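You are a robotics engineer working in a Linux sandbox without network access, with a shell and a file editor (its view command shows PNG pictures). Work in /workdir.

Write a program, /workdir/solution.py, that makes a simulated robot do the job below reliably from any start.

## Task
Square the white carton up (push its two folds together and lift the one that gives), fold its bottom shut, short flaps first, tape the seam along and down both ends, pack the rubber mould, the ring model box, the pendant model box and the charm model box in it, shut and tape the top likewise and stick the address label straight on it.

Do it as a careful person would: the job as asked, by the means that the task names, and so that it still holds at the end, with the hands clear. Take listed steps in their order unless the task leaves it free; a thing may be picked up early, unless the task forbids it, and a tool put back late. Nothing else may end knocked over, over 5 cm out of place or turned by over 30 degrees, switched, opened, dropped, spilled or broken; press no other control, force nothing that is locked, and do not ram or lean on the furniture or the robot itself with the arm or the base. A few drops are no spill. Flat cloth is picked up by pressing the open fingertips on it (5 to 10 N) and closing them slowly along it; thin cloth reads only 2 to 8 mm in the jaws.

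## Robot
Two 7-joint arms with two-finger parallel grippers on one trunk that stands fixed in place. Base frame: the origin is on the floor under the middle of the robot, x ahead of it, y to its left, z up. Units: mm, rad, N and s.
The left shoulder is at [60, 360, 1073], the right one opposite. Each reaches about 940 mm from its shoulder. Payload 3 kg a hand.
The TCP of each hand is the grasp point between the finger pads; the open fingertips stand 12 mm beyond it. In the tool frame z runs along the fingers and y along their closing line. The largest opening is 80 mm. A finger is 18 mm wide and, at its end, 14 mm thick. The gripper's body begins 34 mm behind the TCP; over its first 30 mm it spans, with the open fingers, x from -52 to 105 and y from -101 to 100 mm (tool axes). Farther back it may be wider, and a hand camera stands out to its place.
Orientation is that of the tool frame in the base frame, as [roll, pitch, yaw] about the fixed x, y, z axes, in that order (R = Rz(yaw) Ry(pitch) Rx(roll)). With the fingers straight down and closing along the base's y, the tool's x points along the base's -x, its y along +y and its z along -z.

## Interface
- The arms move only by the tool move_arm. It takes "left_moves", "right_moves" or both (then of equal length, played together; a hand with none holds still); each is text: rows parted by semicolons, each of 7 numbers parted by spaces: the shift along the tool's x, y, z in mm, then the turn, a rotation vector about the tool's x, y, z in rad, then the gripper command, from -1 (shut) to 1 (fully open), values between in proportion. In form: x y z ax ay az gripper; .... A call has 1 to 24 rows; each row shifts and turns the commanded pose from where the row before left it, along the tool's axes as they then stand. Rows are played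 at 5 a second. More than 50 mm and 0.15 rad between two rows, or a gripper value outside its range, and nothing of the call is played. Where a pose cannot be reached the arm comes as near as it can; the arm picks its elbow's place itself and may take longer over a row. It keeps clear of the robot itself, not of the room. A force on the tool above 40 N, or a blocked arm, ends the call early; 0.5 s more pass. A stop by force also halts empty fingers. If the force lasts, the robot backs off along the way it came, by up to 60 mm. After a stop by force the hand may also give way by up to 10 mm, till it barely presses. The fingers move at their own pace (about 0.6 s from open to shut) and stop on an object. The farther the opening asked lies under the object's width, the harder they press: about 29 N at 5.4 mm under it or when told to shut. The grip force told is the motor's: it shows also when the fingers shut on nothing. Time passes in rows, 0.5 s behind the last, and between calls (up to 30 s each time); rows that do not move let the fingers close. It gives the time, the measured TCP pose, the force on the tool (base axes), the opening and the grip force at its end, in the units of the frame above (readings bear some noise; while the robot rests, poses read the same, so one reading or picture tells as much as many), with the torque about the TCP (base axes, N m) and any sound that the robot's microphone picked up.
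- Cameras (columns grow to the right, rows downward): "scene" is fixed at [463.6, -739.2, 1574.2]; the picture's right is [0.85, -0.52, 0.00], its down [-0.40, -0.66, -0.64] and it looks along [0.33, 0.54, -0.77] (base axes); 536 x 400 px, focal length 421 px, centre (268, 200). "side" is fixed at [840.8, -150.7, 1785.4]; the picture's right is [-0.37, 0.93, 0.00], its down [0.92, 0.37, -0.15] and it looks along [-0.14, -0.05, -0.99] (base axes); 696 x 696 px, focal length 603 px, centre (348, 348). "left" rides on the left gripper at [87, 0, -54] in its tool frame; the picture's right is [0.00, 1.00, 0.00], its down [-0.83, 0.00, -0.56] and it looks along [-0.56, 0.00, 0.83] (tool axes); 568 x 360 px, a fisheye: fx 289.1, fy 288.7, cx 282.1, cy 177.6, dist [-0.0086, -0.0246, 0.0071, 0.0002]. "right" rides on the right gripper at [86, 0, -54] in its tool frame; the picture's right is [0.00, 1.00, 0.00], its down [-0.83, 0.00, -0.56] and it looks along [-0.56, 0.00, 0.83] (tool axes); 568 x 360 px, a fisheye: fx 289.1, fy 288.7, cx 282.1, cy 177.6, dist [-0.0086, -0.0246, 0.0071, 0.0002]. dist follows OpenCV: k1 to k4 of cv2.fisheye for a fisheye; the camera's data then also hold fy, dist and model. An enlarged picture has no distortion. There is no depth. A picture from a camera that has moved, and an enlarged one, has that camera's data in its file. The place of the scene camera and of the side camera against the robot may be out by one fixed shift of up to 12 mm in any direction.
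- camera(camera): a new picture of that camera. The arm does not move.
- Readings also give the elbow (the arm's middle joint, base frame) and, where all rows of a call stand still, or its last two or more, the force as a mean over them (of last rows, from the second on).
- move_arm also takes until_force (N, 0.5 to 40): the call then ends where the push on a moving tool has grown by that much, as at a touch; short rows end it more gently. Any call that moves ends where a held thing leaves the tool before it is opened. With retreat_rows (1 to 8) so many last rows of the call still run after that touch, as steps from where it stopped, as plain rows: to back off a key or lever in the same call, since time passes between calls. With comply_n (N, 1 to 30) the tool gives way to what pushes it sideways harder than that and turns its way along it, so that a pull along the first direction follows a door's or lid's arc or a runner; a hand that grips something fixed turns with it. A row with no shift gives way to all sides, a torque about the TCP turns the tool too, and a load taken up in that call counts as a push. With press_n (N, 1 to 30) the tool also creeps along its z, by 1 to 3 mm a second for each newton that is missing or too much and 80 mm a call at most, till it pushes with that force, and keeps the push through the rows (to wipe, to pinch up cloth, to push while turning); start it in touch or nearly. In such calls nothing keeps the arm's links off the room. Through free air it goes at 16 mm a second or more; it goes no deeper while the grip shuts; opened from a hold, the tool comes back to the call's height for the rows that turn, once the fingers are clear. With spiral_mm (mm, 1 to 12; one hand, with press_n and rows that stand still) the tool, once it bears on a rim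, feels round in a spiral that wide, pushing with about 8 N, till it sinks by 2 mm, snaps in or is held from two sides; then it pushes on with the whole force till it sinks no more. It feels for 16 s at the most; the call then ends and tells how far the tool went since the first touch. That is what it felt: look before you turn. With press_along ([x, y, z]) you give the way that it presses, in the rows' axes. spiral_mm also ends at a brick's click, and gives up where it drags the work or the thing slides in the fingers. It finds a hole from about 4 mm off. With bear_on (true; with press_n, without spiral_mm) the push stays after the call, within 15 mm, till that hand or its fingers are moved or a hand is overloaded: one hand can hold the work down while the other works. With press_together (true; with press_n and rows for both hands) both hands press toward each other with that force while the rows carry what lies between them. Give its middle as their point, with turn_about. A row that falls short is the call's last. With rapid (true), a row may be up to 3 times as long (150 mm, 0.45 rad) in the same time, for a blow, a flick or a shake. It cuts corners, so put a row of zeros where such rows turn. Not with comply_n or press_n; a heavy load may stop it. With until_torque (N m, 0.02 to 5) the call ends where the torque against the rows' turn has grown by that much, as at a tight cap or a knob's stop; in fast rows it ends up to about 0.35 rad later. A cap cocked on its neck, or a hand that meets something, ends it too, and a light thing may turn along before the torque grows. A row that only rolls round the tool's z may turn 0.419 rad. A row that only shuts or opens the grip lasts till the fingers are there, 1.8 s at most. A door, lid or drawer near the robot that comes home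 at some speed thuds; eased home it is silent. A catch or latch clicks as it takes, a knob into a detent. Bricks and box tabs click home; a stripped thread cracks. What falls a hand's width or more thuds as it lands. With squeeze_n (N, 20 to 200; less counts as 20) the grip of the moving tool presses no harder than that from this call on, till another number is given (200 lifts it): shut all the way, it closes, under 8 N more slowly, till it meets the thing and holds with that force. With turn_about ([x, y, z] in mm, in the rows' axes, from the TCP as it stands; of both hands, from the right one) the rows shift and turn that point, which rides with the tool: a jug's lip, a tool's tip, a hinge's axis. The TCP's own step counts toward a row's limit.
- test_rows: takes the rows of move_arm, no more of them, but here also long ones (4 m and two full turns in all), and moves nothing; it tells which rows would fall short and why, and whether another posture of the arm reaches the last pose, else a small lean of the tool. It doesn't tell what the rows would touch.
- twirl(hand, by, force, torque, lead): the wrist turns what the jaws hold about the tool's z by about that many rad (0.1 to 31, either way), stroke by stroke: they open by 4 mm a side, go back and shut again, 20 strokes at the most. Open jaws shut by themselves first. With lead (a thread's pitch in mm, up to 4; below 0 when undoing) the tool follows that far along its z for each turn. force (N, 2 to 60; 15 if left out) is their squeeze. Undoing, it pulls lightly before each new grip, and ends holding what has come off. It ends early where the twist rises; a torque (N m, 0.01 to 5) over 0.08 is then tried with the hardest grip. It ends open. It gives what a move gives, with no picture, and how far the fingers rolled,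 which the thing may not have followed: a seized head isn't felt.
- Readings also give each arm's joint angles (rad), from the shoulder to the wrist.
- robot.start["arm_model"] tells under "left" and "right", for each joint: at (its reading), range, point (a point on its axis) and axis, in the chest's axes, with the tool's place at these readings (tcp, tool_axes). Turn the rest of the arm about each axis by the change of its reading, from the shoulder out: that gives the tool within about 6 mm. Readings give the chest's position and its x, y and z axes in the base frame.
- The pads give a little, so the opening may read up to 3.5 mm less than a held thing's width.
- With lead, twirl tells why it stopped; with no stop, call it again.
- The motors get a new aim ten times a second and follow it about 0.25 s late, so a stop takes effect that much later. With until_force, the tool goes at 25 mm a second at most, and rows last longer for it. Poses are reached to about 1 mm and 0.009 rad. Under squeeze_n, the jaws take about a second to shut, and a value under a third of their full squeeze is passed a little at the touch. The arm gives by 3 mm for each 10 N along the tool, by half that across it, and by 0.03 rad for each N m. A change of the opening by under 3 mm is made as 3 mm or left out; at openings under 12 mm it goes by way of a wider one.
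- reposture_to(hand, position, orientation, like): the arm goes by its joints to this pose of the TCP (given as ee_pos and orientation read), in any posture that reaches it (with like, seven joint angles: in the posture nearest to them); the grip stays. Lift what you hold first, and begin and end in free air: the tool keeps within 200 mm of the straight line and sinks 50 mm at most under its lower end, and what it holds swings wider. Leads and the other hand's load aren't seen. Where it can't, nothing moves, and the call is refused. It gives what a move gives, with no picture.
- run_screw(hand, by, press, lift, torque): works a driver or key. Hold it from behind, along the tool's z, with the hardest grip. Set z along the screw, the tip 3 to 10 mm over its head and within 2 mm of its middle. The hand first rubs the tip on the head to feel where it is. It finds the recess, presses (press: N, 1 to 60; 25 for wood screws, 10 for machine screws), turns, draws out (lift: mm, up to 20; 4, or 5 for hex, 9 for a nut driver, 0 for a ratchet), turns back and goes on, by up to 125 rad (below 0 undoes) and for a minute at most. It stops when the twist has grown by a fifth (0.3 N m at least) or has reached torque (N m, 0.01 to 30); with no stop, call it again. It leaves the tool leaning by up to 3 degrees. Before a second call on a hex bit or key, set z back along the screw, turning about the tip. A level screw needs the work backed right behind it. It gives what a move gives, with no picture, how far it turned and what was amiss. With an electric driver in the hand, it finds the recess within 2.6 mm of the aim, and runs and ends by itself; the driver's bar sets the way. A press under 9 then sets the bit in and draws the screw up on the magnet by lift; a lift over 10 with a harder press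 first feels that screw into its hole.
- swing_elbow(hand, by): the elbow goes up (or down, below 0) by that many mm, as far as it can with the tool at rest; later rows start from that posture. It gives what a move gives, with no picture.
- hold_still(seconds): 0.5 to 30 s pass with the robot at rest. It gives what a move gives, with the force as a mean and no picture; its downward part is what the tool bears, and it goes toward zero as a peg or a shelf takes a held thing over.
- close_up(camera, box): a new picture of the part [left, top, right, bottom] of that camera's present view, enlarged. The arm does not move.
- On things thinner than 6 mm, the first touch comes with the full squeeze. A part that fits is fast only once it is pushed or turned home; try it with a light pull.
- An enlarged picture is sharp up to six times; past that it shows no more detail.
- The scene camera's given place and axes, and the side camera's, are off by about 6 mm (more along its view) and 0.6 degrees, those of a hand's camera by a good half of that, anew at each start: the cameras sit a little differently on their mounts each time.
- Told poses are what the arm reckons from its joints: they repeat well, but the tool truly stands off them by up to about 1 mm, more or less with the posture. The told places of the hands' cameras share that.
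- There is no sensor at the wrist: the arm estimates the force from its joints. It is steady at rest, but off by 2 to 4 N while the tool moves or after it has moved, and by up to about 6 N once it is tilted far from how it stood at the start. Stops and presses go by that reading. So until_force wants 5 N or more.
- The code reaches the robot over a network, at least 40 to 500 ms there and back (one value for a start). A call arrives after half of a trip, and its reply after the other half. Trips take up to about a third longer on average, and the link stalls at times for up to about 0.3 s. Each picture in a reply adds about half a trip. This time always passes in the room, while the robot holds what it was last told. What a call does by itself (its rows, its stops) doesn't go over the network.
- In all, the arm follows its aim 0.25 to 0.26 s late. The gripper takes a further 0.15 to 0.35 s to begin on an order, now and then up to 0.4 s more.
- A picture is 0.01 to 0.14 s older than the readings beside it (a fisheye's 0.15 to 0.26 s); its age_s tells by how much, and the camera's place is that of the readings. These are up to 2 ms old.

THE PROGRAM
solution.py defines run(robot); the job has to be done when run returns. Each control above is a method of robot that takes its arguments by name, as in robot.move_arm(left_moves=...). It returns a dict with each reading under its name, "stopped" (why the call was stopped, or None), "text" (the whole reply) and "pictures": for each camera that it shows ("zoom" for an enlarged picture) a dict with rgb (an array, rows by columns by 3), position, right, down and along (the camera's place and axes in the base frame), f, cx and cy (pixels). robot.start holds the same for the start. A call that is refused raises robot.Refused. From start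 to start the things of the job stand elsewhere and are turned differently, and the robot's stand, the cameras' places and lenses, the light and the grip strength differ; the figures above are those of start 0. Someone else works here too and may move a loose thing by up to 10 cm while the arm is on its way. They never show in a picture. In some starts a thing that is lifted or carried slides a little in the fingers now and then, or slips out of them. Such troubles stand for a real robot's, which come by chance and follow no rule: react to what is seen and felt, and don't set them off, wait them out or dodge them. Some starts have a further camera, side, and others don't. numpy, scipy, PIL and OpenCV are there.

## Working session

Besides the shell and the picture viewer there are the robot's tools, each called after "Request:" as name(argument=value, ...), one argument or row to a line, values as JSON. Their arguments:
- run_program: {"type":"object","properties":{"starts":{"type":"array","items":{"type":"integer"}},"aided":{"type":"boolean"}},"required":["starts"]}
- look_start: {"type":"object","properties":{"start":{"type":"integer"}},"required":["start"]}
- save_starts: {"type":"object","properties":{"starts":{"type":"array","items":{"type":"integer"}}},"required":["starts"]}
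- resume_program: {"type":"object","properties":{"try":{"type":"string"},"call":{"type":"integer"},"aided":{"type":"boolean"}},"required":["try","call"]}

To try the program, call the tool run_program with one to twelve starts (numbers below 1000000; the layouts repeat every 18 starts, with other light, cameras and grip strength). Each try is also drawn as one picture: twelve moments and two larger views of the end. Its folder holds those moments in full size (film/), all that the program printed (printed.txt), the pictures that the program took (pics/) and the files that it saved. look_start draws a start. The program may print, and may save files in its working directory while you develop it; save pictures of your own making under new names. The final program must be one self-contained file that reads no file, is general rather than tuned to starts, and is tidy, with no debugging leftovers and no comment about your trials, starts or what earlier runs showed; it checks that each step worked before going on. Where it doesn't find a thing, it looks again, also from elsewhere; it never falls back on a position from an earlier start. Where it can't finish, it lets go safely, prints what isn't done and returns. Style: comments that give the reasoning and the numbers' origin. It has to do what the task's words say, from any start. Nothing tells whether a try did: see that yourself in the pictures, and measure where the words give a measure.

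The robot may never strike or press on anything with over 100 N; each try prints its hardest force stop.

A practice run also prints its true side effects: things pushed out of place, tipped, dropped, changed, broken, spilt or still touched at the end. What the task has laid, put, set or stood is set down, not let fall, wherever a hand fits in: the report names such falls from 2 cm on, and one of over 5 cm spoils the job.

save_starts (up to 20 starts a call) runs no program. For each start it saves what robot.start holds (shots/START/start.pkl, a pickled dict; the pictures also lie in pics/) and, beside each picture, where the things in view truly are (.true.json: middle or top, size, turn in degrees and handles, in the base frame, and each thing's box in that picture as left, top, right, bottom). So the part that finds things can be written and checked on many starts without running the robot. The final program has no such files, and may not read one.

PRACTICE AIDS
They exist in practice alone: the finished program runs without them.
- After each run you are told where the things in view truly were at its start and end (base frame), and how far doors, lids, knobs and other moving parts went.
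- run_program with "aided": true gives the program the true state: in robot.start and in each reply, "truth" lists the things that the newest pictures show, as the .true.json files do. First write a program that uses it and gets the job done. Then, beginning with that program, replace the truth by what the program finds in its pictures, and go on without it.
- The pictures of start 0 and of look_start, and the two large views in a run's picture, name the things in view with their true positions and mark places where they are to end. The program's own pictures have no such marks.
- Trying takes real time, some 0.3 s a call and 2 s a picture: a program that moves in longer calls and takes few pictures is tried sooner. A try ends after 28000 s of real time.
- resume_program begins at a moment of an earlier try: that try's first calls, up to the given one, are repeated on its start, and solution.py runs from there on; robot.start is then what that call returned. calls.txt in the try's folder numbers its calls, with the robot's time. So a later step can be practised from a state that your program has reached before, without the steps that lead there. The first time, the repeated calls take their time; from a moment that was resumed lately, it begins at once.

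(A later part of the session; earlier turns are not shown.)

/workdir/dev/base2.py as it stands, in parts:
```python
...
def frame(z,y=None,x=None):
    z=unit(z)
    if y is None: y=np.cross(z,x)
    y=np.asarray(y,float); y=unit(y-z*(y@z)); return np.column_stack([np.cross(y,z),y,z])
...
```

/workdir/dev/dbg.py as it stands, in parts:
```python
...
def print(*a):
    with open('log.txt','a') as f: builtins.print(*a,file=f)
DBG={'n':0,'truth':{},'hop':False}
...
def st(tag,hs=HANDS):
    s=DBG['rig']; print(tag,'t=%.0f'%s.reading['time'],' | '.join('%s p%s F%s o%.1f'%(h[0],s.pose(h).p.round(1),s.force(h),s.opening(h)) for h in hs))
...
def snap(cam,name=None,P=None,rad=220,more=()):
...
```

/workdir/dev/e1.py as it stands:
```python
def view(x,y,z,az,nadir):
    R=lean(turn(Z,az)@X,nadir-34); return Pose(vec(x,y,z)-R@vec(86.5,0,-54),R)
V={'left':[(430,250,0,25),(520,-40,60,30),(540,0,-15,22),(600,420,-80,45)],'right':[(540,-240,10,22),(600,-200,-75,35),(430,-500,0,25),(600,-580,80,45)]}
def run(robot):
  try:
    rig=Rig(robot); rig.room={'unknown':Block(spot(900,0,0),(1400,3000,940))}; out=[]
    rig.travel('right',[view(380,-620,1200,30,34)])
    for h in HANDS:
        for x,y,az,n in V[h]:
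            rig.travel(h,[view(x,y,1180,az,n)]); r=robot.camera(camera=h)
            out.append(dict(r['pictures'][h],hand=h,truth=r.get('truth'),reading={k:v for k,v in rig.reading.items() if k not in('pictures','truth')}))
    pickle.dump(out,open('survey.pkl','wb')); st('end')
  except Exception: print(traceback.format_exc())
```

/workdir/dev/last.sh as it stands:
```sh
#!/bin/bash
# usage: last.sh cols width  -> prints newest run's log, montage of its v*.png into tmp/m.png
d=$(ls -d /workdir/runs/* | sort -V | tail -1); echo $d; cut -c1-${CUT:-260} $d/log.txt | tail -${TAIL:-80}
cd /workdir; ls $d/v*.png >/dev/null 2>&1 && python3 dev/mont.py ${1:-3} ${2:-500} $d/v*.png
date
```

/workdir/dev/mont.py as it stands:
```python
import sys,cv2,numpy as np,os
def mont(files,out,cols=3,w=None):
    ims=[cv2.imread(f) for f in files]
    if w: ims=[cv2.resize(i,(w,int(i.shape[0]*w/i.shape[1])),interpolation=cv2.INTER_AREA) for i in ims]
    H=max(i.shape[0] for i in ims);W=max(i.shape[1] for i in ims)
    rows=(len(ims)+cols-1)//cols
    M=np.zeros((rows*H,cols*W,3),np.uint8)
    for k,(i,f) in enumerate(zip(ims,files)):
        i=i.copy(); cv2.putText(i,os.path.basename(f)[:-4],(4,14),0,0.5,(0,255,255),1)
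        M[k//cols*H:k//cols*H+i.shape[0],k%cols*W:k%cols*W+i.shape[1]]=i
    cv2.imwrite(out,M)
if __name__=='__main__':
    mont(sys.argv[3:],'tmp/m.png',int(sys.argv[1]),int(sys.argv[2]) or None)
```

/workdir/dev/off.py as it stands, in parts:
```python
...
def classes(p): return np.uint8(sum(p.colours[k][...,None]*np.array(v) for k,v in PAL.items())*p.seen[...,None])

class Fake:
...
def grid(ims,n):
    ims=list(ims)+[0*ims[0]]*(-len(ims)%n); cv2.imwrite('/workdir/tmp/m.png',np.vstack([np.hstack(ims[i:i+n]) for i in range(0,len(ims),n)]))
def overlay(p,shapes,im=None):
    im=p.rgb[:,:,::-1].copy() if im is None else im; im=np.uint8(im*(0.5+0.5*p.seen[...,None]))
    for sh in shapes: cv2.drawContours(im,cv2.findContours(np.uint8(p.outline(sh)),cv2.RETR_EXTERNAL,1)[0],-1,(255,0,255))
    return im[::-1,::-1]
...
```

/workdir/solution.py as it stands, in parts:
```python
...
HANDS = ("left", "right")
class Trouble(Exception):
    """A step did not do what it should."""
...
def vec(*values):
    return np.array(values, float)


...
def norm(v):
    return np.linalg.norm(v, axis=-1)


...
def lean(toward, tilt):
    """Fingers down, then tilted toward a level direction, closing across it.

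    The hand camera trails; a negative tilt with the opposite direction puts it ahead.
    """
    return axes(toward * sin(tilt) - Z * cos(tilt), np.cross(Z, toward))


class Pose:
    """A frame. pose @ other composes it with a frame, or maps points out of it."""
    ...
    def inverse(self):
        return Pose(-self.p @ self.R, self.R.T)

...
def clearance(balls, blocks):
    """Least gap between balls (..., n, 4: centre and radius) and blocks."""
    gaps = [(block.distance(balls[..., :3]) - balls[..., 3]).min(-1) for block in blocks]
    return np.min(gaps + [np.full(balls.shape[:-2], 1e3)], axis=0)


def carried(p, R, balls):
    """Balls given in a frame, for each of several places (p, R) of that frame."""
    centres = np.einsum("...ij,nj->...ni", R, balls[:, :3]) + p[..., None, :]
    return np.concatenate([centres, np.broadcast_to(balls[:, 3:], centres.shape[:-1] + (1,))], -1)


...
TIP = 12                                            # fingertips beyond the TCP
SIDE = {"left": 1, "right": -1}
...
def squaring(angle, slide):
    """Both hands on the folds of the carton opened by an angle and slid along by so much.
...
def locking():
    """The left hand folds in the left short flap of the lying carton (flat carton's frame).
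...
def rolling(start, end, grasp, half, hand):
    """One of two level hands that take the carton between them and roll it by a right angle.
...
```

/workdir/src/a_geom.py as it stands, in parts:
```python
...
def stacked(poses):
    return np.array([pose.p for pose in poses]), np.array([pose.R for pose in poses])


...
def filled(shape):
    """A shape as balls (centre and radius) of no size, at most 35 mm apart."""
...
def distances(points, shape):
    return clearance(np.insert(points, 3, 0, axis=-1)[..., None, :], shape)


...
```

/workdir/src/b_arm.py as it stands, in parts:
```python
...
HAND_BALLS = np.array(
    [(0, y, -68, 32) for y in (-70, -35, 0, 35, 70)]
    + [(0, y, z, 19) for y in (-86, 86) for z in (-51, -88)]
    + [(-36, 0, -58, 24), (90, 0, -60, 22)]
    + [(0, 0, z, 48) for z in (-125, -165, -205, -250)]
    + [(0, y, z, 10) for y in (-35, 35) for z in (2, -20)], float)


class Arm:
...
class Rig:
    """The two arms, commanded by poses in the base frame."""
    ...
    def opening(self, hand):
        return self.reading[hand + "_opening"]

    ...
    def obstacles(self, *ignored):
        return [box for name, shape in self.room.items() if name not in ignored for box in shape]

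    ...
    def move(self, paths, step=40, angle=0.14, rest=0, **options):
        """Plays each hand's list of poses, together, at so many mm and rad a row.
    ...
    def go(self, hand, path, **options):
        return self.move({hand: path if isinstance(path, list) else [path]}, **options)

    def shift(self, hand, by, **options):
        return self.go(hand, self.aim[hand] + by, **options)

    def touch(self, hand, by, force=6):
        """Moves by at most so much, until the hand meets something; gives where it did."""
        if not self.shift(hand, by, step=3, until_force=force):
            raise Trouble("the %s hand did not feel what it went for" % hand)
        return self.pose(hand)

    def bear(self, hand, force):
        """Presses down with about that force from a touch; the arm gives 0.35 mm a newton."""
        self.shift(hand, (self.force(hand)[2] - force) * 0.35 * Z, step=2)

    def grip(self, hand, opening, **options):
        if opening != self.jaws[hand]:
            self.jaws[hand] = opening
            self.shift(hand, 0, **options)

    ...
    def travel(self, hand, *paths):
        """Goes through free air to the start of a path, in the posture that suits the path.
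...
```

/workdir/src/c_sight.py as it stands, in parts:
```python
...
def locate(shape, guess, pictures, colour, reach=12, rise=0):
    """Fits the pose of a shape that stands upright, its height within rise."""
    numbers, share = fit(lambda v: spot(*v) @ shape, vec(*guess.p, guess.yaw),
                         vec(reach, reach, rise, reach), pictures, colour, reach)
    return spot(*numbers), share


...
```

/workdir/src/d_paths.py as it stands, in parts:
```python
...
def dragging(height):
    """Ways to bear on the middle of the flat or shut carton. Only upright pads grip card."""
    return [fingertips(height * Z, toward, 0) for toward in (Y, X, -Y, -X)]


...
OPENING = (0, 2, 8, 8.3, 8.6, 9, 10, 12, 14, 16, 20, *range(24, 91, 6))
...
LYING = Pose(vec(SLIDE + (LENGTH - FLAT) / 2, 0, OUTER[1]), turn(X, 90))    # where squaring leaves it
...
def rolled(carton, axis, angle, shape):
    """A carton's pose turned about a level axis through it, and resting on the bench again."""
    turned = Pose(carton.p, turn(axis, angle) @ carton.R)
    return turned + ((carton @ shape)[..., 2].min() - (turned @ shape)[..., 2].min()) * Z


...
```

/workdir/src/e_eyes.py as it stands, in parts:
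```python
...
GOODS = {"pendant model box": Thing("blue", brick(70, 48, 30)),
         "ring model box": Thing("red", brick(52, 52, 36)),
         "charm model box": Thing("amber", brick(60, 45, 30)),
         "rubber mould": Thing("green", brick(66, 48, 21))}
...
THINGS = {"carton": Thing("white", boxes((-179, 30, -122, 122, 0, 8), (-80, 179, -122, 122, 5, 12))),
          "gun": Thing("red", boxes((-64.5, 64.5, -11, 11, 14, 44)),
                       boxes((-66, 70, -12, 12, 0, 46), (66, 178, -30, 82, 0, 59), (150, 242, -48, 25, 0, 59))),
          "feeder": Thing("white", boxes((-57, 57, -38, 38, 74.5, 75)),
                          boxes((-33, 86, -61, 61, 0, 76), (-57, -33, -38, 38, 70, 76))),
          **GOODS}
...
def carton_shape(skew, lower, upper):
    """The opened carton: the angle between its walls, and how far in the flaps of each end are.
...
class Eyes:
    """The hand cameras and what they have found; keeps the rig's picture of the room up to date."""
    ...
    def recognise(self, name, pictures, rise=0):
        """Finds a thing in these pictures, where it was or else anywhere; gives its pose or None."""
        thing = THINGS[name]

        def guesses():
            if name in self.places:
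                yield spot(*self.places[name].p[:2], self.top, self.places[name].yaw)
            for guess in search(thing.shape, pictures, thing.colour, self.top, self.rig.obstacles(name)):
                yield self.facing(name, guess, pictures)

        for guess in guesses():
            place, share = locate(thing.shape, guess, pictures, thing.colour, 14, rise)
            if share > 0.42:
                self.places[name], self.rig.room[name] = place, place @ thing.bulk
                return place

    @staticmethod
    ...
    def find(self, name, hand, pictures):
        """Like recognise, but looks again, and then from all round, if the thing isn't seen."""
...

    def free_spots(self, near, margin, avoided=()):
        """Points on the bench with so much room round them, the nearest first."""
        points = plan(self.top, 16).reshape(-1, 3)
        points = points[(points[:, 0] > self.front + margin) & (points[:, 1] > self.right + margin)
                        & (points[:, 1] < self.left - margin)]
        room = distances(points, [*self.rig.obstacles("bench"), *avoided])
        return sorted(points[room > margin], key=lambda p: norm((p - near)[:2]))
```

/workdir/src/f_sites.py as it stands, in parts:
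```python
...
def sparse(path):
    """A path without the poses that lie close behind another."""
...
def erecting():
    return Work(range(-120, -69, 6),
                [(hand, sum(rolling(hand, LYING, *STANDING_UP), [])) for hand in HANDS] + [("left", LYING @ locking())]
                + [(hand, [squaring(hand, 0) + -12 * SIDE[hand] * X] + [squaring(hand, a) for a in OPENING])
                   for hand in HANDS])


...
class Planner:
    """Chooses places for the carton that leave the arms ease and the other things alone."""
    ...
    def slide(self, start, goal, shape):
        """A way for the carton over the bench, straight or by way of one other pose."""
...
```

```bash
cd /workdir && export OMP_NUM_THREADS=1 && cat > src/g_job.py <<'E'
# ---------------------------------------------------------------- the job

def close(a, b, mm, degrees):
    return max(a.gap(b) / (mm, np.radians(degrees))) < 1


class Job:
    def __init__(self, robot):
        self.rig = Rig(robot)
        self.eyes = Eyes(self.rig)
        self.planner = Planner(self.rig, self.eyes)
        self.steps = [("find the things", self.eyes.survey),
                      ("make room for the carton", lambda: self.bring(erecting())),
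                      ("square the carton up", self.square),
                      ("lock", self.lock),
                      ("stand the carton on its top", self.stand_up)]

    @property
    def carton(self):
        return self.eyes.places["carton"]

    # ------------------------------------------------------------ moving things about

    def hover(self, hand, name, grasps, onward=lambda grasp: []):
        """Brings a hand over the best of some grasps on a thing; gives it in the thing's frame.

        Things may be moved while the arm is on its way, so the thing is sought again from there.
        """
        for _ in range(4):
            place = self.eyes.places[name]
            paths = [[place @ grasp + 80 * Z, place @ grasp] + onward(grasp) for grasp in grasps()]
            grasp = place.inverse() @ self.rig.travel(hand, *paths)[1]
            if close(place, self.eyes.find(name, hand, [self.eyes.shoot(hand)]), 10, 8):
                self.rig.go(hand, self.eyes.places[name] @ grasp + 35 * Z)
                return grasp
        raise Trouble("the %s does not stay in one place" % name)

    def bring(self, work):
        """Slides the carton to a place that suits some work, and clears the goods from there."""
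        shape = self.carton.inverse() @ self.rig.room["carton"]
        site = self.planner.site(self.carton, shape, work)
        for _ in range(6):
            way = self.planner.slide(self.carton, site, shape)
            swept = np.vstack([carried(site.p, site.R, work.balls), *carried(*stacked(way), filled(shape))])
            for name in GOODS:
                if name in self.rig.room and clearance(swept, self.rig.room[name]) < 4:
                    self.set_aside(name, swept)
            if close(self.carton, site, 8, 3):
                return
            self.drag(way)
        raise Trouble("the carton does not follow the hand")

    def drag(self, way):
        rig, hand = self.rig, "right"
        rig.grip(hand, 80)
        grasp = self.hover(hand, "carton", lambda: dragging(12), lambda g: [pose @ g for pose in way])
        rig.go(hand, self.carton @ grasp + 12 * Z)
        rig.touch(hand, -25 * Z)
        rig.bear(hand, 9)
        grasp = self.carton.inverse() @ rig.aim[hand]
        rig.go(hand, [pose @ grasp for pose in way[1:]], step=12, angle=0.05)
        rig.shift(hand, 130 * Z)
        self.eyes.place("carton", way[-1])
        self.eyes.find("carton", hand, [self.eyes.shoot(hand)])

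    def grasps(self, name, offsets):
        """The ways to take one of the goods that keep the open hand off all else, best first.

        offsets(half) tells where the thing's middle may lie along the tool's x.
        """
        size, found = np.ptp(GOODS[name].shape, (0, 1)), []
        for toward in (X, -X, Y, -Y):
            for offset in offsets(abs(size @ toward) / 2):
                grasp = Pose(offset * toward + max(size[2] - 10, TIP + 3) * Z, lean(toward, 0))
                pose = self.eyes.places[name] @ grasp
                gap = clearance(carried(pose.p, pose.R, OPEN_HAND), self.rig.obstacles("bench", name))
                if gap > 0:
                    found.append((min(gap, 8, 40 - abs(size @ grasp.R[:, 1]) / 2) - abs(offset) / 20, grasp))
        return [grasp for _, grasp in sorted(found, key=lambda each: -each[0])]

    def pick(self, name, offsets):
        """Lifts one of the goods; gives the hand's pose in the thing's frame."""
        rig = self.rig
        for _ in range(4):
            rig.grip("left", 80)
            grasp = self.hover("left", name, lambda: self.grasps(name, offsets))
            if not rig.go("left", self.eyes.places[name] @ grasp, until_force=7):
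                rig.grip("left", 0, squeeze_n=20)
            rig.shift("left", 130 * Z, step=25)
            if abs(rig.opening("left") - np.ptp(GOODS[name].shape @ grasp.R[:, 1])) < 7:
                rig.load["left"] = filled(grasp.inverse() @ GOODS[name].shape)
                del rig.room[name]
                return grasp
        raise Trouble("the %s could not be picked up" % name)

    def set_down(self, pose):
        """Lowers the left hand's load till it stands, and lets go."""
        rig = self.rig
        rig.go("left", pose + 8 * Z, step=25)
        rig.touch("left", -20 * Z, 5)
        rig.grip("left", min(rig.opening("left") + 14, 80))
        rig.load["left"] = None

    def set_aside(self, name, swept):
        place = self.eyes.places[name]
        grasp = self.pick(name, lambda half: (0, half - 12, 12 - half))
        points = self.eyes.free_spots(vec(450, 300, 0), 85, swept)[:12]
        path = self.rig.travel("left", *[[Pose(p, place.R) @ grasp + z * Z for z in (110, 0)] for p in points])
        self.set_down(path[1])
        self.rig.go("left", path[0])
        self.eyes.place(name, path[1] @ grasp.inverse())
        self.eyes.find(name, "left", [self.eyes.shoot("left")])

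    # ------------------------------------------------------------ setting the carton up

    def square(self):
        rig = self.rig

        def beside(hand, height):
            return self.carton @ (squaring(hand, 0) + vec(-12 * SIDE[hand], 0, height))

        for hand in HANDS[::-1]:
            rig.grip(hand, 50)
            rig.travel(hand, [beside(hand, 100)] + self.carton @ sparse([squaring(hand, a) for a in OPENING]))
        flat = self.eyes.find("carton", "right", [self.eyes.shoot(hand) for hand in HANDS])
        rig.move({hand: [beside(hand, 30), beside(hand, 0)] for hand in HANDS}, step=20)
        rig.move({"left": [flat @ squaring("left", 0)], "right": [flat @ (squaring("right", 0) + 5 * X)]}, step=5)
        # Where the right hand feels the carton against the left tells its length to the millimetre.
        slack = {"left": 0, "right": rig.touch("right", flat.R @ X * -15).p - (flat @ squaring("right", 0)).p}
        print('slack',flat.R.T@slack['right'])
        for part in (OPENING[:6],OPENING[6:11],OPENING[11:15],OPENING[15:19],OPENING[19:]):
            rig.move({hand: [flat @ squaring(hand, a) + slack[hand] for a in part] for hand in HANDS}, step=6)
            st(part[-1]); snap('left')
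        self.lying=flat @ LYING
        rig.touch("right", 45 * rig.aim["right"].R[:, 2], 8)
        st('cradle'); snap('left','cradle')

    def lock(self):
        rig = self.rig; lying=self.lying
        rig.bear("right", 20)
        rig.go("left", [rig.aim["left"] + lying.R @ by for by in (vec(-40, 20, 0), vec(-50, 200, 0))])
        st('alone'); snap('left','alone')
        rig.room["carton"] = lying @ carton_shape(90, OPEN, OPEN)
        rig.grip("left", 0)
        path = rig.travel("left", lying @ locking())
        rig.go("left", path[1]); snap('scene','pre',lying.p)
        for part in (path[2:8],path[8:11],path[11:13],path[13:]):
            rig.go("left", part, step=8); st('lock'); snap('scene','lock',lying.p)
        rig.go("left", path[::-1], step=25)
        rig.go("right", [rig.aim["right"] + lying.R @ by for by in (vec(6, 10, 0), vec(40, 40, 0))], step=5)
        rig.shift("right", 100 * Z); snap('scene','free',lying.p)

    def roll(self, carton, axis, angle, shape, grasp):
        rig = self.rig
        parts = {hand: rolling(hand, carton, carton.R @ axis, angle, shape, grasp) for hand in HANDS}
        for hand in HANDS:
            rig.grip(hand, 40)
            rig.travel(hand, sparse(sum(parts[hand], [])))
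        for k, step in enumerate((15, 15, 10)):
            rig.move({hand: parts[hand][k] for hand in HANDS}, step=step, angle=0.1)
            st('roll'); snap('scene','roll',carton.p)
        return rolled(carton, carton.R @ axis, angle, shape)

    def stand_up(self):
        self.eyes.places["carton"] = self.roll(self.lying, *STANDING_UP)


def run(robot):
    job = Job(robot)
    for name, step in job.steps:
        step()
E
python3 - <<'E'
p='src/e_eyes.py'; s=open(p).read()
s=s.replace('''                self.places[name], self.rig.room[name] = place, place @ thing.bulk
                return place
''','''                return self.place(name, place)

    def place(self, name, pose):
        self.places[name], self.rig.room[name] = pose, pose @ THINGS[name].bulk
        return pose
''')
s=s.replace('''margin, avoided=()):''','''margin, swept=()):''').replace('''        room = distances(points, [*self.rig.obstacles("bench"), *avoided])
''','''        room = distances(points, self.rig.obstacles("bench"))
        for ball in swept:
            if ball[2] - ball[3] < self.top + 50:
                room = np.minimum(room, norm(points[:, :2] - ball[:2]) - ball[3])
''')
open(p,'w').write(s)
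p='src/b_arm.py'; s=open(p).read()
s=s.replace('''for z in (2, -20)], float)
''','''for z in (2, -20)], float)
OPEN_HAND = np.vstack([HAND_BALLS[:-4], [(0, y * k, z, 10) for y, z in ((46, 4), (54, -20)) for k in (-1, 1)]])
''')
open(p,'w').write(s)
E
cat >> dev/dbg.py <<'E'
def plain(o):
    if isinstance(o,Pose): return ('@P',o.p,o.R)
    if isinstance(o,dict): return {k:plain(v) for k,v in o.items()}
    if isinstance(o,list): return [plain(v) for v in o]
    return o
def unplain(o):
    if isinstance(o,tuple) and len(o)==3 and isinstance(o[0],str) and o[0]=='@P': return Pose(o[1],o[2])
    if isinstance(o,dict): return {k:unplain(v) for k,v in o.items()}
    if isinstance(o,list): return [unplain(v) for v in o]
    return o
SKIP={'robot','arms','reading','rig','eyes','planner','steps'}
def parts(job): return dict(job=job,rig=job.rig,eyes=job.eyes)
class Counted:
    def __init__(s,robot,n): s._r=robot; s.n=n; s.start=robot.start; s.Refused=robot.Refused
    def __getattr__(s,k):
        f=getattr(s._r,k)
        def g(**a): s.n+=1; return f(**a)
        return g
_site=Planner.site
def site(s,*a):
    t=time.time(); r=_site(s,*a); print('  site',r.p.round(),round(r.yaw),'same' if r is a[0] else '',np.round(getattr(s,'last',[0])[:3],2),'%.0fs'%(time.time()-t)); return r
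Planner.site=site
_shoot=Eyes.shoot
def shoot(s,h):
    r=s.rig.robot; got={}
    class R:
        def camera(_,**k): got.update(r.camera(**k)); return got
    s.rig.robot=R()
    try: p=_shoot(s,h)
    finally: s.rig.robot=r
    T=got.get('truth') or []; DBG['truth'].update({t['name']:t for t in T}); DBG['last']=T
    if KEEP: pickle.dump(dict(got['pictures'][h],hand=h,truth=T,reading={k:v for k,v in s.rig.reading.items() if k not in('pictures','truth')},eyes=plain({k:v for k,v in vars(s).items() if k not in SKIP}),room=s.rig.room,load=s.rig.load),open('shot_%04d.pkl'%r.n,'wb'))
    return p
Eyes.shoot=shoot
_rec=Eyes.recognise
def recognise(s,n,*a,**k):
    was=s.places.get(n); r=_rec(s,n,*a,**k); t=DBG['truth'].get({'carton':'white carton'}.get(n,n))
    if 'leaflet' in s.rig.room and len(a[0])<8 or r is None: print('  see',n.split()[0],'#%d'%s.rig.robot.n,r and '%s %.1f'%(r.p.round(1),r.yaw),'moved %.1f %.1f'%tuple(r.gap(was)*(1,57.3)) if r and was else '',getattr(s,'info',''),'true %s %s'%(t['centre'],t['yaw']) if t and n!='carton' else '')
    return r
Eyes.recognise=recognise
KEEP=True; UNTIL=99
def after(job): pass
def run(robot):
    import base64,zlib
    ck=pickle.loads(zlib.decompress(base64.b64decode(CK))) if CK else dict(i=0,n=0,state={})
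    robot=Counted(robot,ck['n'])
    try:
        job=Job(robot); DBG['job']=job
        for k,v in ck['state'].items(): vars(parts(job)[k]).update(unplain(v))
        for i,(name,step) in list(enumerate(job.steps))[ck['i']:UNTIL]:
            t=time.time(); print('==',i,name,'#%d'%robot.n,'t=%.0f'%job.rig.reading['time']); step()
            pickle.dump(dict(i=i+1,n=robot.n,state={k:plain({a:b for a,b in vars(o).items() if a not in SKIP}) for k,o in parts(job).items()}),open('ck_%02d.pkl'%(i+1),'wb'))
        after(job); print('DONE #%d'%robot.n,'t=%.0f'%job.rig.reading['time'])
    except Exception: print('#%d'%robot.n,''.join(l for l in traceback.format_exc().splitlines(True) if '^^' not in l and 'File' not in l)[-900:]); snap('scene','fail')
E
cat > dev/mk.sh <<'E'
#!/bin/bash
# usage: mk.sh [run-prefix step]  -> builds solution.py with debug hooks (dev/e1.py may override); prints the call to resume from
cd /workdir; cat src/*.py dev/armdata.py dev/dbg.py dev/e1.py > solution.py
python3 - "$@" <<'P' 
import sys,glob,pickle,zlib,base64
ck=None
if len(sys.argv)>2:
    f=glob.glob(f'runs/{sys.argv[1]}*/ck_{int(sys.argv[2]):02d}.pkl'); f=sorted(f,key=len)[0]; raw=open(f,'rb').read(); ck=base64.b64encode(zlib.compress(raw)).decode(); print(f,'call',pickle.loads(raw)['n'])
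open('solution.py','a').write('\nCK=%r\n'%ck)
P
python3 -m py_compile solution.py
E
echo "" > dev/e1.py; dev/mk.sh
```

```text
(no output)
```

Request:
run_program(
  starts=[0],
  aided=true,
)

```text
start 0: the program ran to its end; ended at 130 s after 89 calls; force stops 1, the hardest at 40 N; side effects: none; picture: runs/053_start0/film.png
truly, at the start (base frame, mm): white carton middle [691.0, -287.0, 742.0], turned -70.0 degrees; rubber mould middle [670.0, 6.0, 750.0], turned 47.0 degrees; white carton inside top [652.0, -302.0, 818.0], turned -70.0 degrees; ring model box middle [591.0, -114.0, 758.0], turned 56.0 degrees; pendant model box middle [572.0, 30.0, 755.0], turned -119.0 degrees; charm model box middle [727.0, 161.0, 755.0], turned -25.0 degrees; address label middle [805.0, -32.0, 815.0], turned -98.0 degrees; white carton left bottom flap middle [604.0, -287.0, 748.0], turned to 0.0 degrees (shut 90.0, open 0.0); white carton front bottom flap middle [610.0, -317.0, 742.0], turned to 0.0 degrees (shut 90.0, open 0.0); white carton left wall middle [681.0, -259.0, 748.0], turned to 2.0 degrees (shut 90.0, open 0.0); white carton back bottom flap middle [662.0, -458.0, 751.0], turned to 0.0 degrees (shut 90.0, open 0.0); label feeder middle [831.0, -36.0, 777.0], turned -98.0 degrees; white carton left top flap middle [758.0, -230.0, 748.0], turned to 0.0 degrees (shut 90.0, open 0.0); white carton back wall middle [743.0, -428.0, 751.0], turned to 178.0 degrees (shut 90.0, open 0.0); white carton front top flap middle [772.0, -257.0, 742.0], turned to 0.0 degrees (shut 90.0, open 0.0); covering rubber slab middle [725.0, 500.0, 745.0], turned -90.0 degrees
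truly, at the end (base frame, mm): white carton middle [604.0, -166.0, 742.0], turned -97.0 degrees; rubber mould middle [670.0, 6.0, 750.0], turned 47.0 degrees; white carton inside top [562.0, -161.0, 818.0], turned -97.0 degrees; ring model box middle [582.0, 171.0, 758.0], turned 57.0 degrees; pendant model box middle [572.0, 30.0, 755.0], turned -119.0 degrees; charm model box middle [727.0, 161.0, 755.0], turned -25.0 degrees; address label middle [805.0, -32.0, 815.0], turned -98.0 degrees; white carton right wall middle [583.0, -345.0, 744.0], turned to 2.0 degrees (shut 90.0, open 0.0); white carton left wall middle [608.0, -136.0, 748.0], turned to 2.0 degrees (shut 90.0, open 0.0); white carton back wall middle [587.0, -315.0, 751.0], turned to 178.0 degrees (shut 90.0, open 0.0); white carton right bottom flap middle [502.0, -335.0, 744.0], turned to -0.0 degrees (shut 90.0, open 0.0); white carton left bottom flap middle [526.0, -126.0, 748.0], turned to 0.0 degrees (shut 90.0, open 0.0); white carton right top flap middle [665.0, -354.0, 744.0], turned to -0.0 degrees (shut 90.0, open 0.0); white carton left top flap middle [690.0, -145.0, 748.0], turned to 0.0 degrees (shut 90.0, open 0.0); white carton back bottom flap middle [501.0, -305.0, 751.0], turned to 0.0 degrees (shut 90.0, open 0.0); white carton back top flap middle [673.0, -325.0, 751.0], turned to 0.0 degrees (shut 90.0, open 0.0)
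truly, parts that move: white carton left bottom flap turns from 90 (shut) to 0 (open) degrees: 0 at the start, 0 to 0 on the way, 0 at the end; white carton front bottom flap turns from 90 (shut) to 0 (open) degrees: 0 at the start, 0 to 0 on the way, 0 at the end; white carton left wall turns from 90 (shut) to 0 (open) degrees: 2 at the start, 2 to 2 on the way, 2 at the end; white carton back bottom flap turns from 90 (shut) to 0 (open) degrees: 0 at the start, 0 to 0 on the way, 0 at the end; white carton left top flap turns from 90 (shut) to 0 (open) degrees: 0 at the start, 0 to 0 on the way, 0 at the end; white carton back wall turns from 90 (shut) to 0 (open) degrees: 178 at the start, 178 to 178 on the way, 178 at the end; white carton front top flap turns from 90 (shut) to 0 (open) degrees: 0 at the start, 0 to 0 on the way, 0 at the end; white carton back top flap turns from 90 (shut) to 0 (open) degrees: 0 at the start, 0 to 0 on the way, 0 at the end
```

```bash
cd /workdir && CUT=170 dev/last.sh 4 380
```

```text
/workdir/runs/053_start0
== 0 find the things #0 t=0
   hop left True d0.73 err 0.18 1.7s [0.6  0.01 0.05 1.93 0.07 1.19 1.67]
   hop right True d0.57 err 0.04 13.3s [ 0.29  0.27 -0.43  2.11  0.46  0.86 -1.18]
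== 1 make room for the carton #39 t=58
  site [ 595. -240.  740.] -96  [0.24 0.24 0.12] 7s
   hop left True d0.52 err 0.01 10.5s [ 0.03  0.49  0.45  1.7  -0.31  1.13 -1.25]
  see ring #43 [ 590.7 -114.9  739.5] -123.7 moved 1.3 0.2  true [591.0, -114.0, 758.0] 56.0
  see ring #54 [581.8 170.7 739.5] -123.4 moved 2.0 0.2  true [582.0, 171.0, 758.0] 57.0
  see carton #57 [ 718.3 -356.   739.5] -69.0 moved 5.3 0.8  
  see carton #64 [ 606.2 -256.7  739.5] -95.8 moved 20.1 0.2  
  see carton #67 [ 608.6 -256.2  739.5] -94.1 moved 2.5 1.7  
  see carton #74 [ 596.5 -241.4  739.5] -96.2 moved 2.0 0.2  
== 2 square the carton up #74 t=109
  see carton #83 None   
  see carton #87 [ 594.3 -240.4  739.5] -96.7 moved 2.4 0.5  
   STOP stopped in row 20 (left hand): the force on the tool passed its limit at 40 N (the readings are from after the stop); the commanded pose is now the me
#88 Traceback (most recent call last):
    t=time.time(); print('==',i,name,'#%d'%robot.n,'t=%.0f'%job.rig.reading['time']); step()
    rig.move({hand: [beside(hand, 30), beside(hand, 0)] for hand in HANDS}, step=20)
    raise Trouble(stop or "the %s arm did not reach its pose" % short[0])
<run_path>.Trouble: stopped in row 20 (left hand): the force on the tool passed its limit at 40 N (the readings are from after the stop); the commanded pose is now the me

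  T v01_fail carton [604, -166, 742] y-97.0 t0 Kbf=0 Ktf=0 Kw=178 fbf=0 ftf=0 lbf=0 ltf=0 lw=2
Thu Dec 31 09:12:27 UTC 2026
```

```bash
cd /workdir && export OMP_NUM_THREADS=1 && cat >> dev/off.py <<'E'
def unplain(o):
    if isinstance(o,tuple) and len(o)==3 and isinstance(o[0],str) and o[0]=='@P': return Pose(o[1],o[2])
    if isinstance(o,dict): return {k:unplain(v) for k,v in o.items()}
    if isinstance(o,list): return [unplain(v) for v in o]
    return o
def shots(run,*ns):
    """rebuilds eyes and pictures from saved shots (call numbers; all if none)"""
    d=sorted(glob.glob(f'/workdir/runs/{run}*'),key=len)[0]; out=[]
    for f in [f'{d}/shot_{n:04d}.pkl' for n in ns] or sorted(glob.glob(d+'/shot_*')):
        s=pickle.load(open(f,'rb')); robot=Fake(); rig=Rig(robot); e=Eyes(rig); vars(e).update(unplain(s['eyes'])); rig.room=s['room']; rig.reading=s['reading']; rig.load=s['load']
        robot.camera=lambda camera:{'pictures':{camera:s}}; p=e.shoot(s['hand']); p.truth={t['name']:t for t in s['truth']}; p.n=int(f[-8:-4]); p.eyes=e; out.append(p)
    return e,out
def half(im,k=.6): return cv2.resize(im,None,fx=k,fy=k,interpolation=cv2.INTER_AREA)
E
cat > tmp/q.py <<'E'
exec(open('/workdir/dev/off.py').read())
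e,P=shots('053',67,74,82,83)
ims=[]
for ps in ([P[0]],[P[1]],P[2:]):
    pl,sh=locate(THINGS['carton'].shape,ps[0].eyes.places['carton'],ps,'white',14); print(pl.p,pl.yaw,sh)
    ims+=[half(overlay(p,[pl@THINGS['carton'].shape])) for p in ps]
ims.append(half(overlay(P[2],[],classes(P[2]))))
ims.append(cv2.resize(cv2.imread('runs/053_start0/v01_fail.png'),ims[0].shape[1::-1]))
grid(ims,3)
E
python3 tmp/q.py
```

```text
[ 608.6  -256.18  739.5 ] -94.1356473489993 0.7714285714285715
[ 596.47 -241.38  739.5 ] -96.19272456362025 0.7636363636363637
[ 596.82 -239.55  739.5 ] -95.81534062754149 0.34408602150537637
```

View /workdir/tmp/m.png

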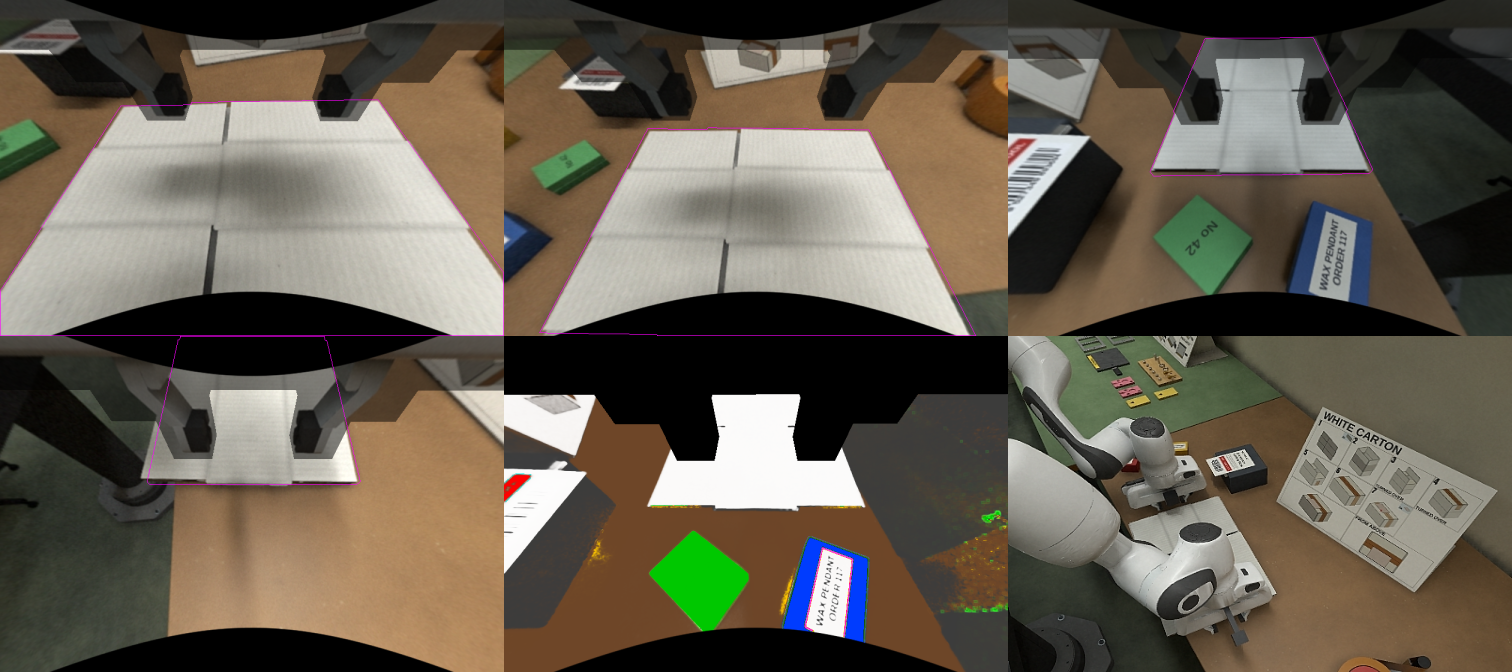

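```bash
cd /workdir && sed -i "s/snap('scene','fail')/st('fail'); snap('scene','fail',DBG['job'].eyes.places['carton'].p if 'carton' in DBG['job'].eyes.places else None,350)/" dev/dbg.py; tail -n 4 runs/053_start0/calls.txt | cut -c1-300; ls runs/053_start0/film runs/053_start0/pics | tail -n 32 | tr '\n' ' '; python3 - <<'E'
import cv2
im=cv2.imread('runs/053_start0/v01_fail.png')[90:260,90:310]; cv2.imwrite('tmp/m.png',cv2.resize(im,None,fx=4,fy=4,interpolation=cv2.INTER_CUBIC))
E
```

```text
86 124.9 s move_arm
87 125.0 s camera
88 130.1 s move_arm
89 130.1 s camera
015_left.json 015_left.png 021_left.json 021_left.png 025_right.json 025_right.png 030_right.json 030_right.png 036_right.json 036_right.png 040_right.json 040_right.png 052_left.json 052_left.png 066_left.json 066_left.png 069_right.json 069_right.png 078_right.json 078_right.png 081_right.json 081_right.png 089_right.json 089_right.png 099_left.json 099_left.png 100_right.json 100_right.png 105_right.json 105_right.png 107_scene.json 107_scene.png 
```

View /workdir/tmp/m.png

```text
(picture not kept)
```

```bash
cd /workdir && cat > dev/e1.py <<'E'
def run(robot):
    print(robot.start['text'][:900])
E
dev/mk.sh
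```

```text
(no output)
```

Request:
resume_program(
  try="053_start0",
  call=88,
)

```text
start 0: the program ran to its end; ended at 130 s after 0 calls; force stops 1, the hardest at 40 N; side effects: none; picture: runs/054_start0/film.png
truly, at the start (base frame, mm): white carton middle [691.0, -287.0, 742.0], turned -70.0 degrees; rubber mould middle [670.0, 6.0, 750.0], turned 47.0 degrees; white carton inside top [652.0, -302.0, 818.0], turned -70.0 degrees; ring model box middle [591.0, -114.0, 758.0], turned 56.0 degrees; pendant model box middle [572.0, 30.0, 755.0], turned -119.0 degrees; charm model box middle [727.0, 161.0, 755.0], turned -25.0 degrees; address label middle [805.0, -32.0, 815.0], turned -98.0 degrees; white carton left bottom flap middle [604.0, -287.0, 748.0], turned to 0.0 degrees (shut 90.0, open 0.0); white carton front bottom flap middle [610.0, -317.0, 742.0], turned to 0.0 degrees (shut 90.0, open 0.0); white carton left wall middle [681.0, -259.0, 748.0], turned to 2.0 degrees (shut 90.0, open 0.0); white carton back bottom flap middle [662.0, -458.0, 751.0], turned to 0.0 degrees (shut 90.0, open 0.0); label feeder middle [831.0, -36.0, 777.0], turned -98.0 degrees; white carton left top flap middle [758.0, -230.0, 748.0], turned to 0.0 degrees (shut 90.0, open 0.0); white carton back wall middle [743.0, -428.0, 751.0], turned to 178.0 degrees (shut 90.0, open 0.0); white carton front top flap middle [772.0, -257.0, 742.0], turned to 0.0 degrees (shut 90.0, open 0.0); covering rubber slab middle [725.0, 500.0, 745.0], turned -90.0 degrees
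truly, at the end (base frame, mm): white carton middle [604.0, -166.0, 742.0], turned -97.0 degrees; rubber mould middle [670.0, 6.0, 750.0], turned 47.0 degrees; white carton inside top [562.0, -161.0, 818.0], turned -97.0 degrees; ring model box middle [582.0, 171.0, 758.0], turned 57.0 degrees; pendant model box middle [572.0, 30.0, 755.0], turned -119.0 degrees; charm model box middle [727.0, 161.0, 755.0], turned -25.0 degrees; address label middle [805.0, -32.0, 815.0], turned -98.0 degrees; white carton right wall middle [583.0, -345.0, 744.0], turned to 2.0 degrees (shut 90.0, open 0.0); white carton left wall middle [608.0, -136.0, 748.0], turned to 2.0 degrees (shut 90.0, open 0.0); white carton back wall middle [587.0, -315.0, 751.0], turned to 178.0 degrees (shut 90.0, open 0.0); white carton right bottom flap middle [502.0, -335.0, 744.0], turned to -0.0 degrees (shut 90.0, open 0.0); white carton left bottom flap middle [526.0, -126.0, 748.0], turned to 0.0 degrees (shut 90.0, open 0.0); white carton right top flap middle [665.0, -354.0, 744.0], turned to -0.0 degrees (shut 90.0, open 0.0); white carton left top flap middle [690.0, -145.0, 748.0], turned to 0.0 degrees (shut 90.0, open 0.0); white carton back bottom flap middle [501.0, -305.0, 751.0], turned to 0.0 degrees (shut 90.0, open 0.0); white carton back top flap middle [673.0, -325.0, 751.0], turned to 0.0 degrees (shut 90.0, open 0.0)
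truly, parts that move: white carton left bottom flap turns from 90 (shut) to 0 (open) degrees: 0 at the start, 0 to 0 on the way, 0 at the end; white carton front bottom flap turns from 90 (shut) to 0 (open) degrees: 0 at the start, 0 to 0 on the way, 0 at the end; white carton left wall turns from 90 (shut) to 0 (open) degrees: 2 at the start, 2 to 2 on the way, 2 at the end; white carton back bottom flap turns from 90 (shut) to 0 (open) degrees: 0 at the start, 0 to 0 on the way, 0 at the end; white carton left top flap turns from 90 (shut) to 0 (open) degrees: 0 at the start, 0 to 0 on the way, 0 at the end; white carton back wall turns from 90 (shut) to 0 (open) degrees: 178 at the start, 178 to 178 on the way, 178 at the end; white carton front top flap turns from 90 (shut) to 0 (open) degrees: 0 at the start, 0 to 0 on the way, 0 at the end; white carton back top flap turns from 90 (shut) to 0 (open) degrees: 0 at the start, 0 to 0 on the way, 0 at the end
```

```bash
cd /workdir && CUT=400 dev/last.sh 4 380
```

```text
/workdir/runs/054_start0
time: 130.1
left_ee_pos: [617.7, -39.5, 752.3]
left_orientation: [-3.142, 0.002, 1.456]
left_force: [1.4, -0.4, -0.1]
left_moment: [-0.05, 0.13, -0.07]
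left_opening: 51.1
left_finger_force: 0.1
left_joint angles: [0.084, 1.037, 0.644, 1.553, -0.78, 0.822, -0.646]
left_elbow: [359.9, 284.9, 1177.1]
right_ee_pos: [571.8, -438.6, 755.7]
right_orientation: [3.136, -0.263, -1.683]
right_force: [-1.3, -0.1, -0.5]
right_moment: [0.06, 0.01, 0.15]
right_opening: 50.0
right_finger_force: 0.1
right_joint angles: [0.086, 0.553, -0.206, 2.262, -0.433, 0.379, -1.143]
right_elbow: [296.1, -356.9, 1299.1]
left joints allow a turn about the tool's z of: [3.142, -3.491]
right joints allow a turn about the tool's z of: [4.189, -2.793]
chest position: [-0.2, -0.1, 1073.1]
chest axes: [[1.0, 0.0, 0.0], [0.0, 1.0, 0.0], [0.0, 0.0, 1.0]]
stops so far: 1, the hardest at 40 N
stopped in row 20 (left hand): the 
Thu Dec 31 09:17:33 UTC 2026
```

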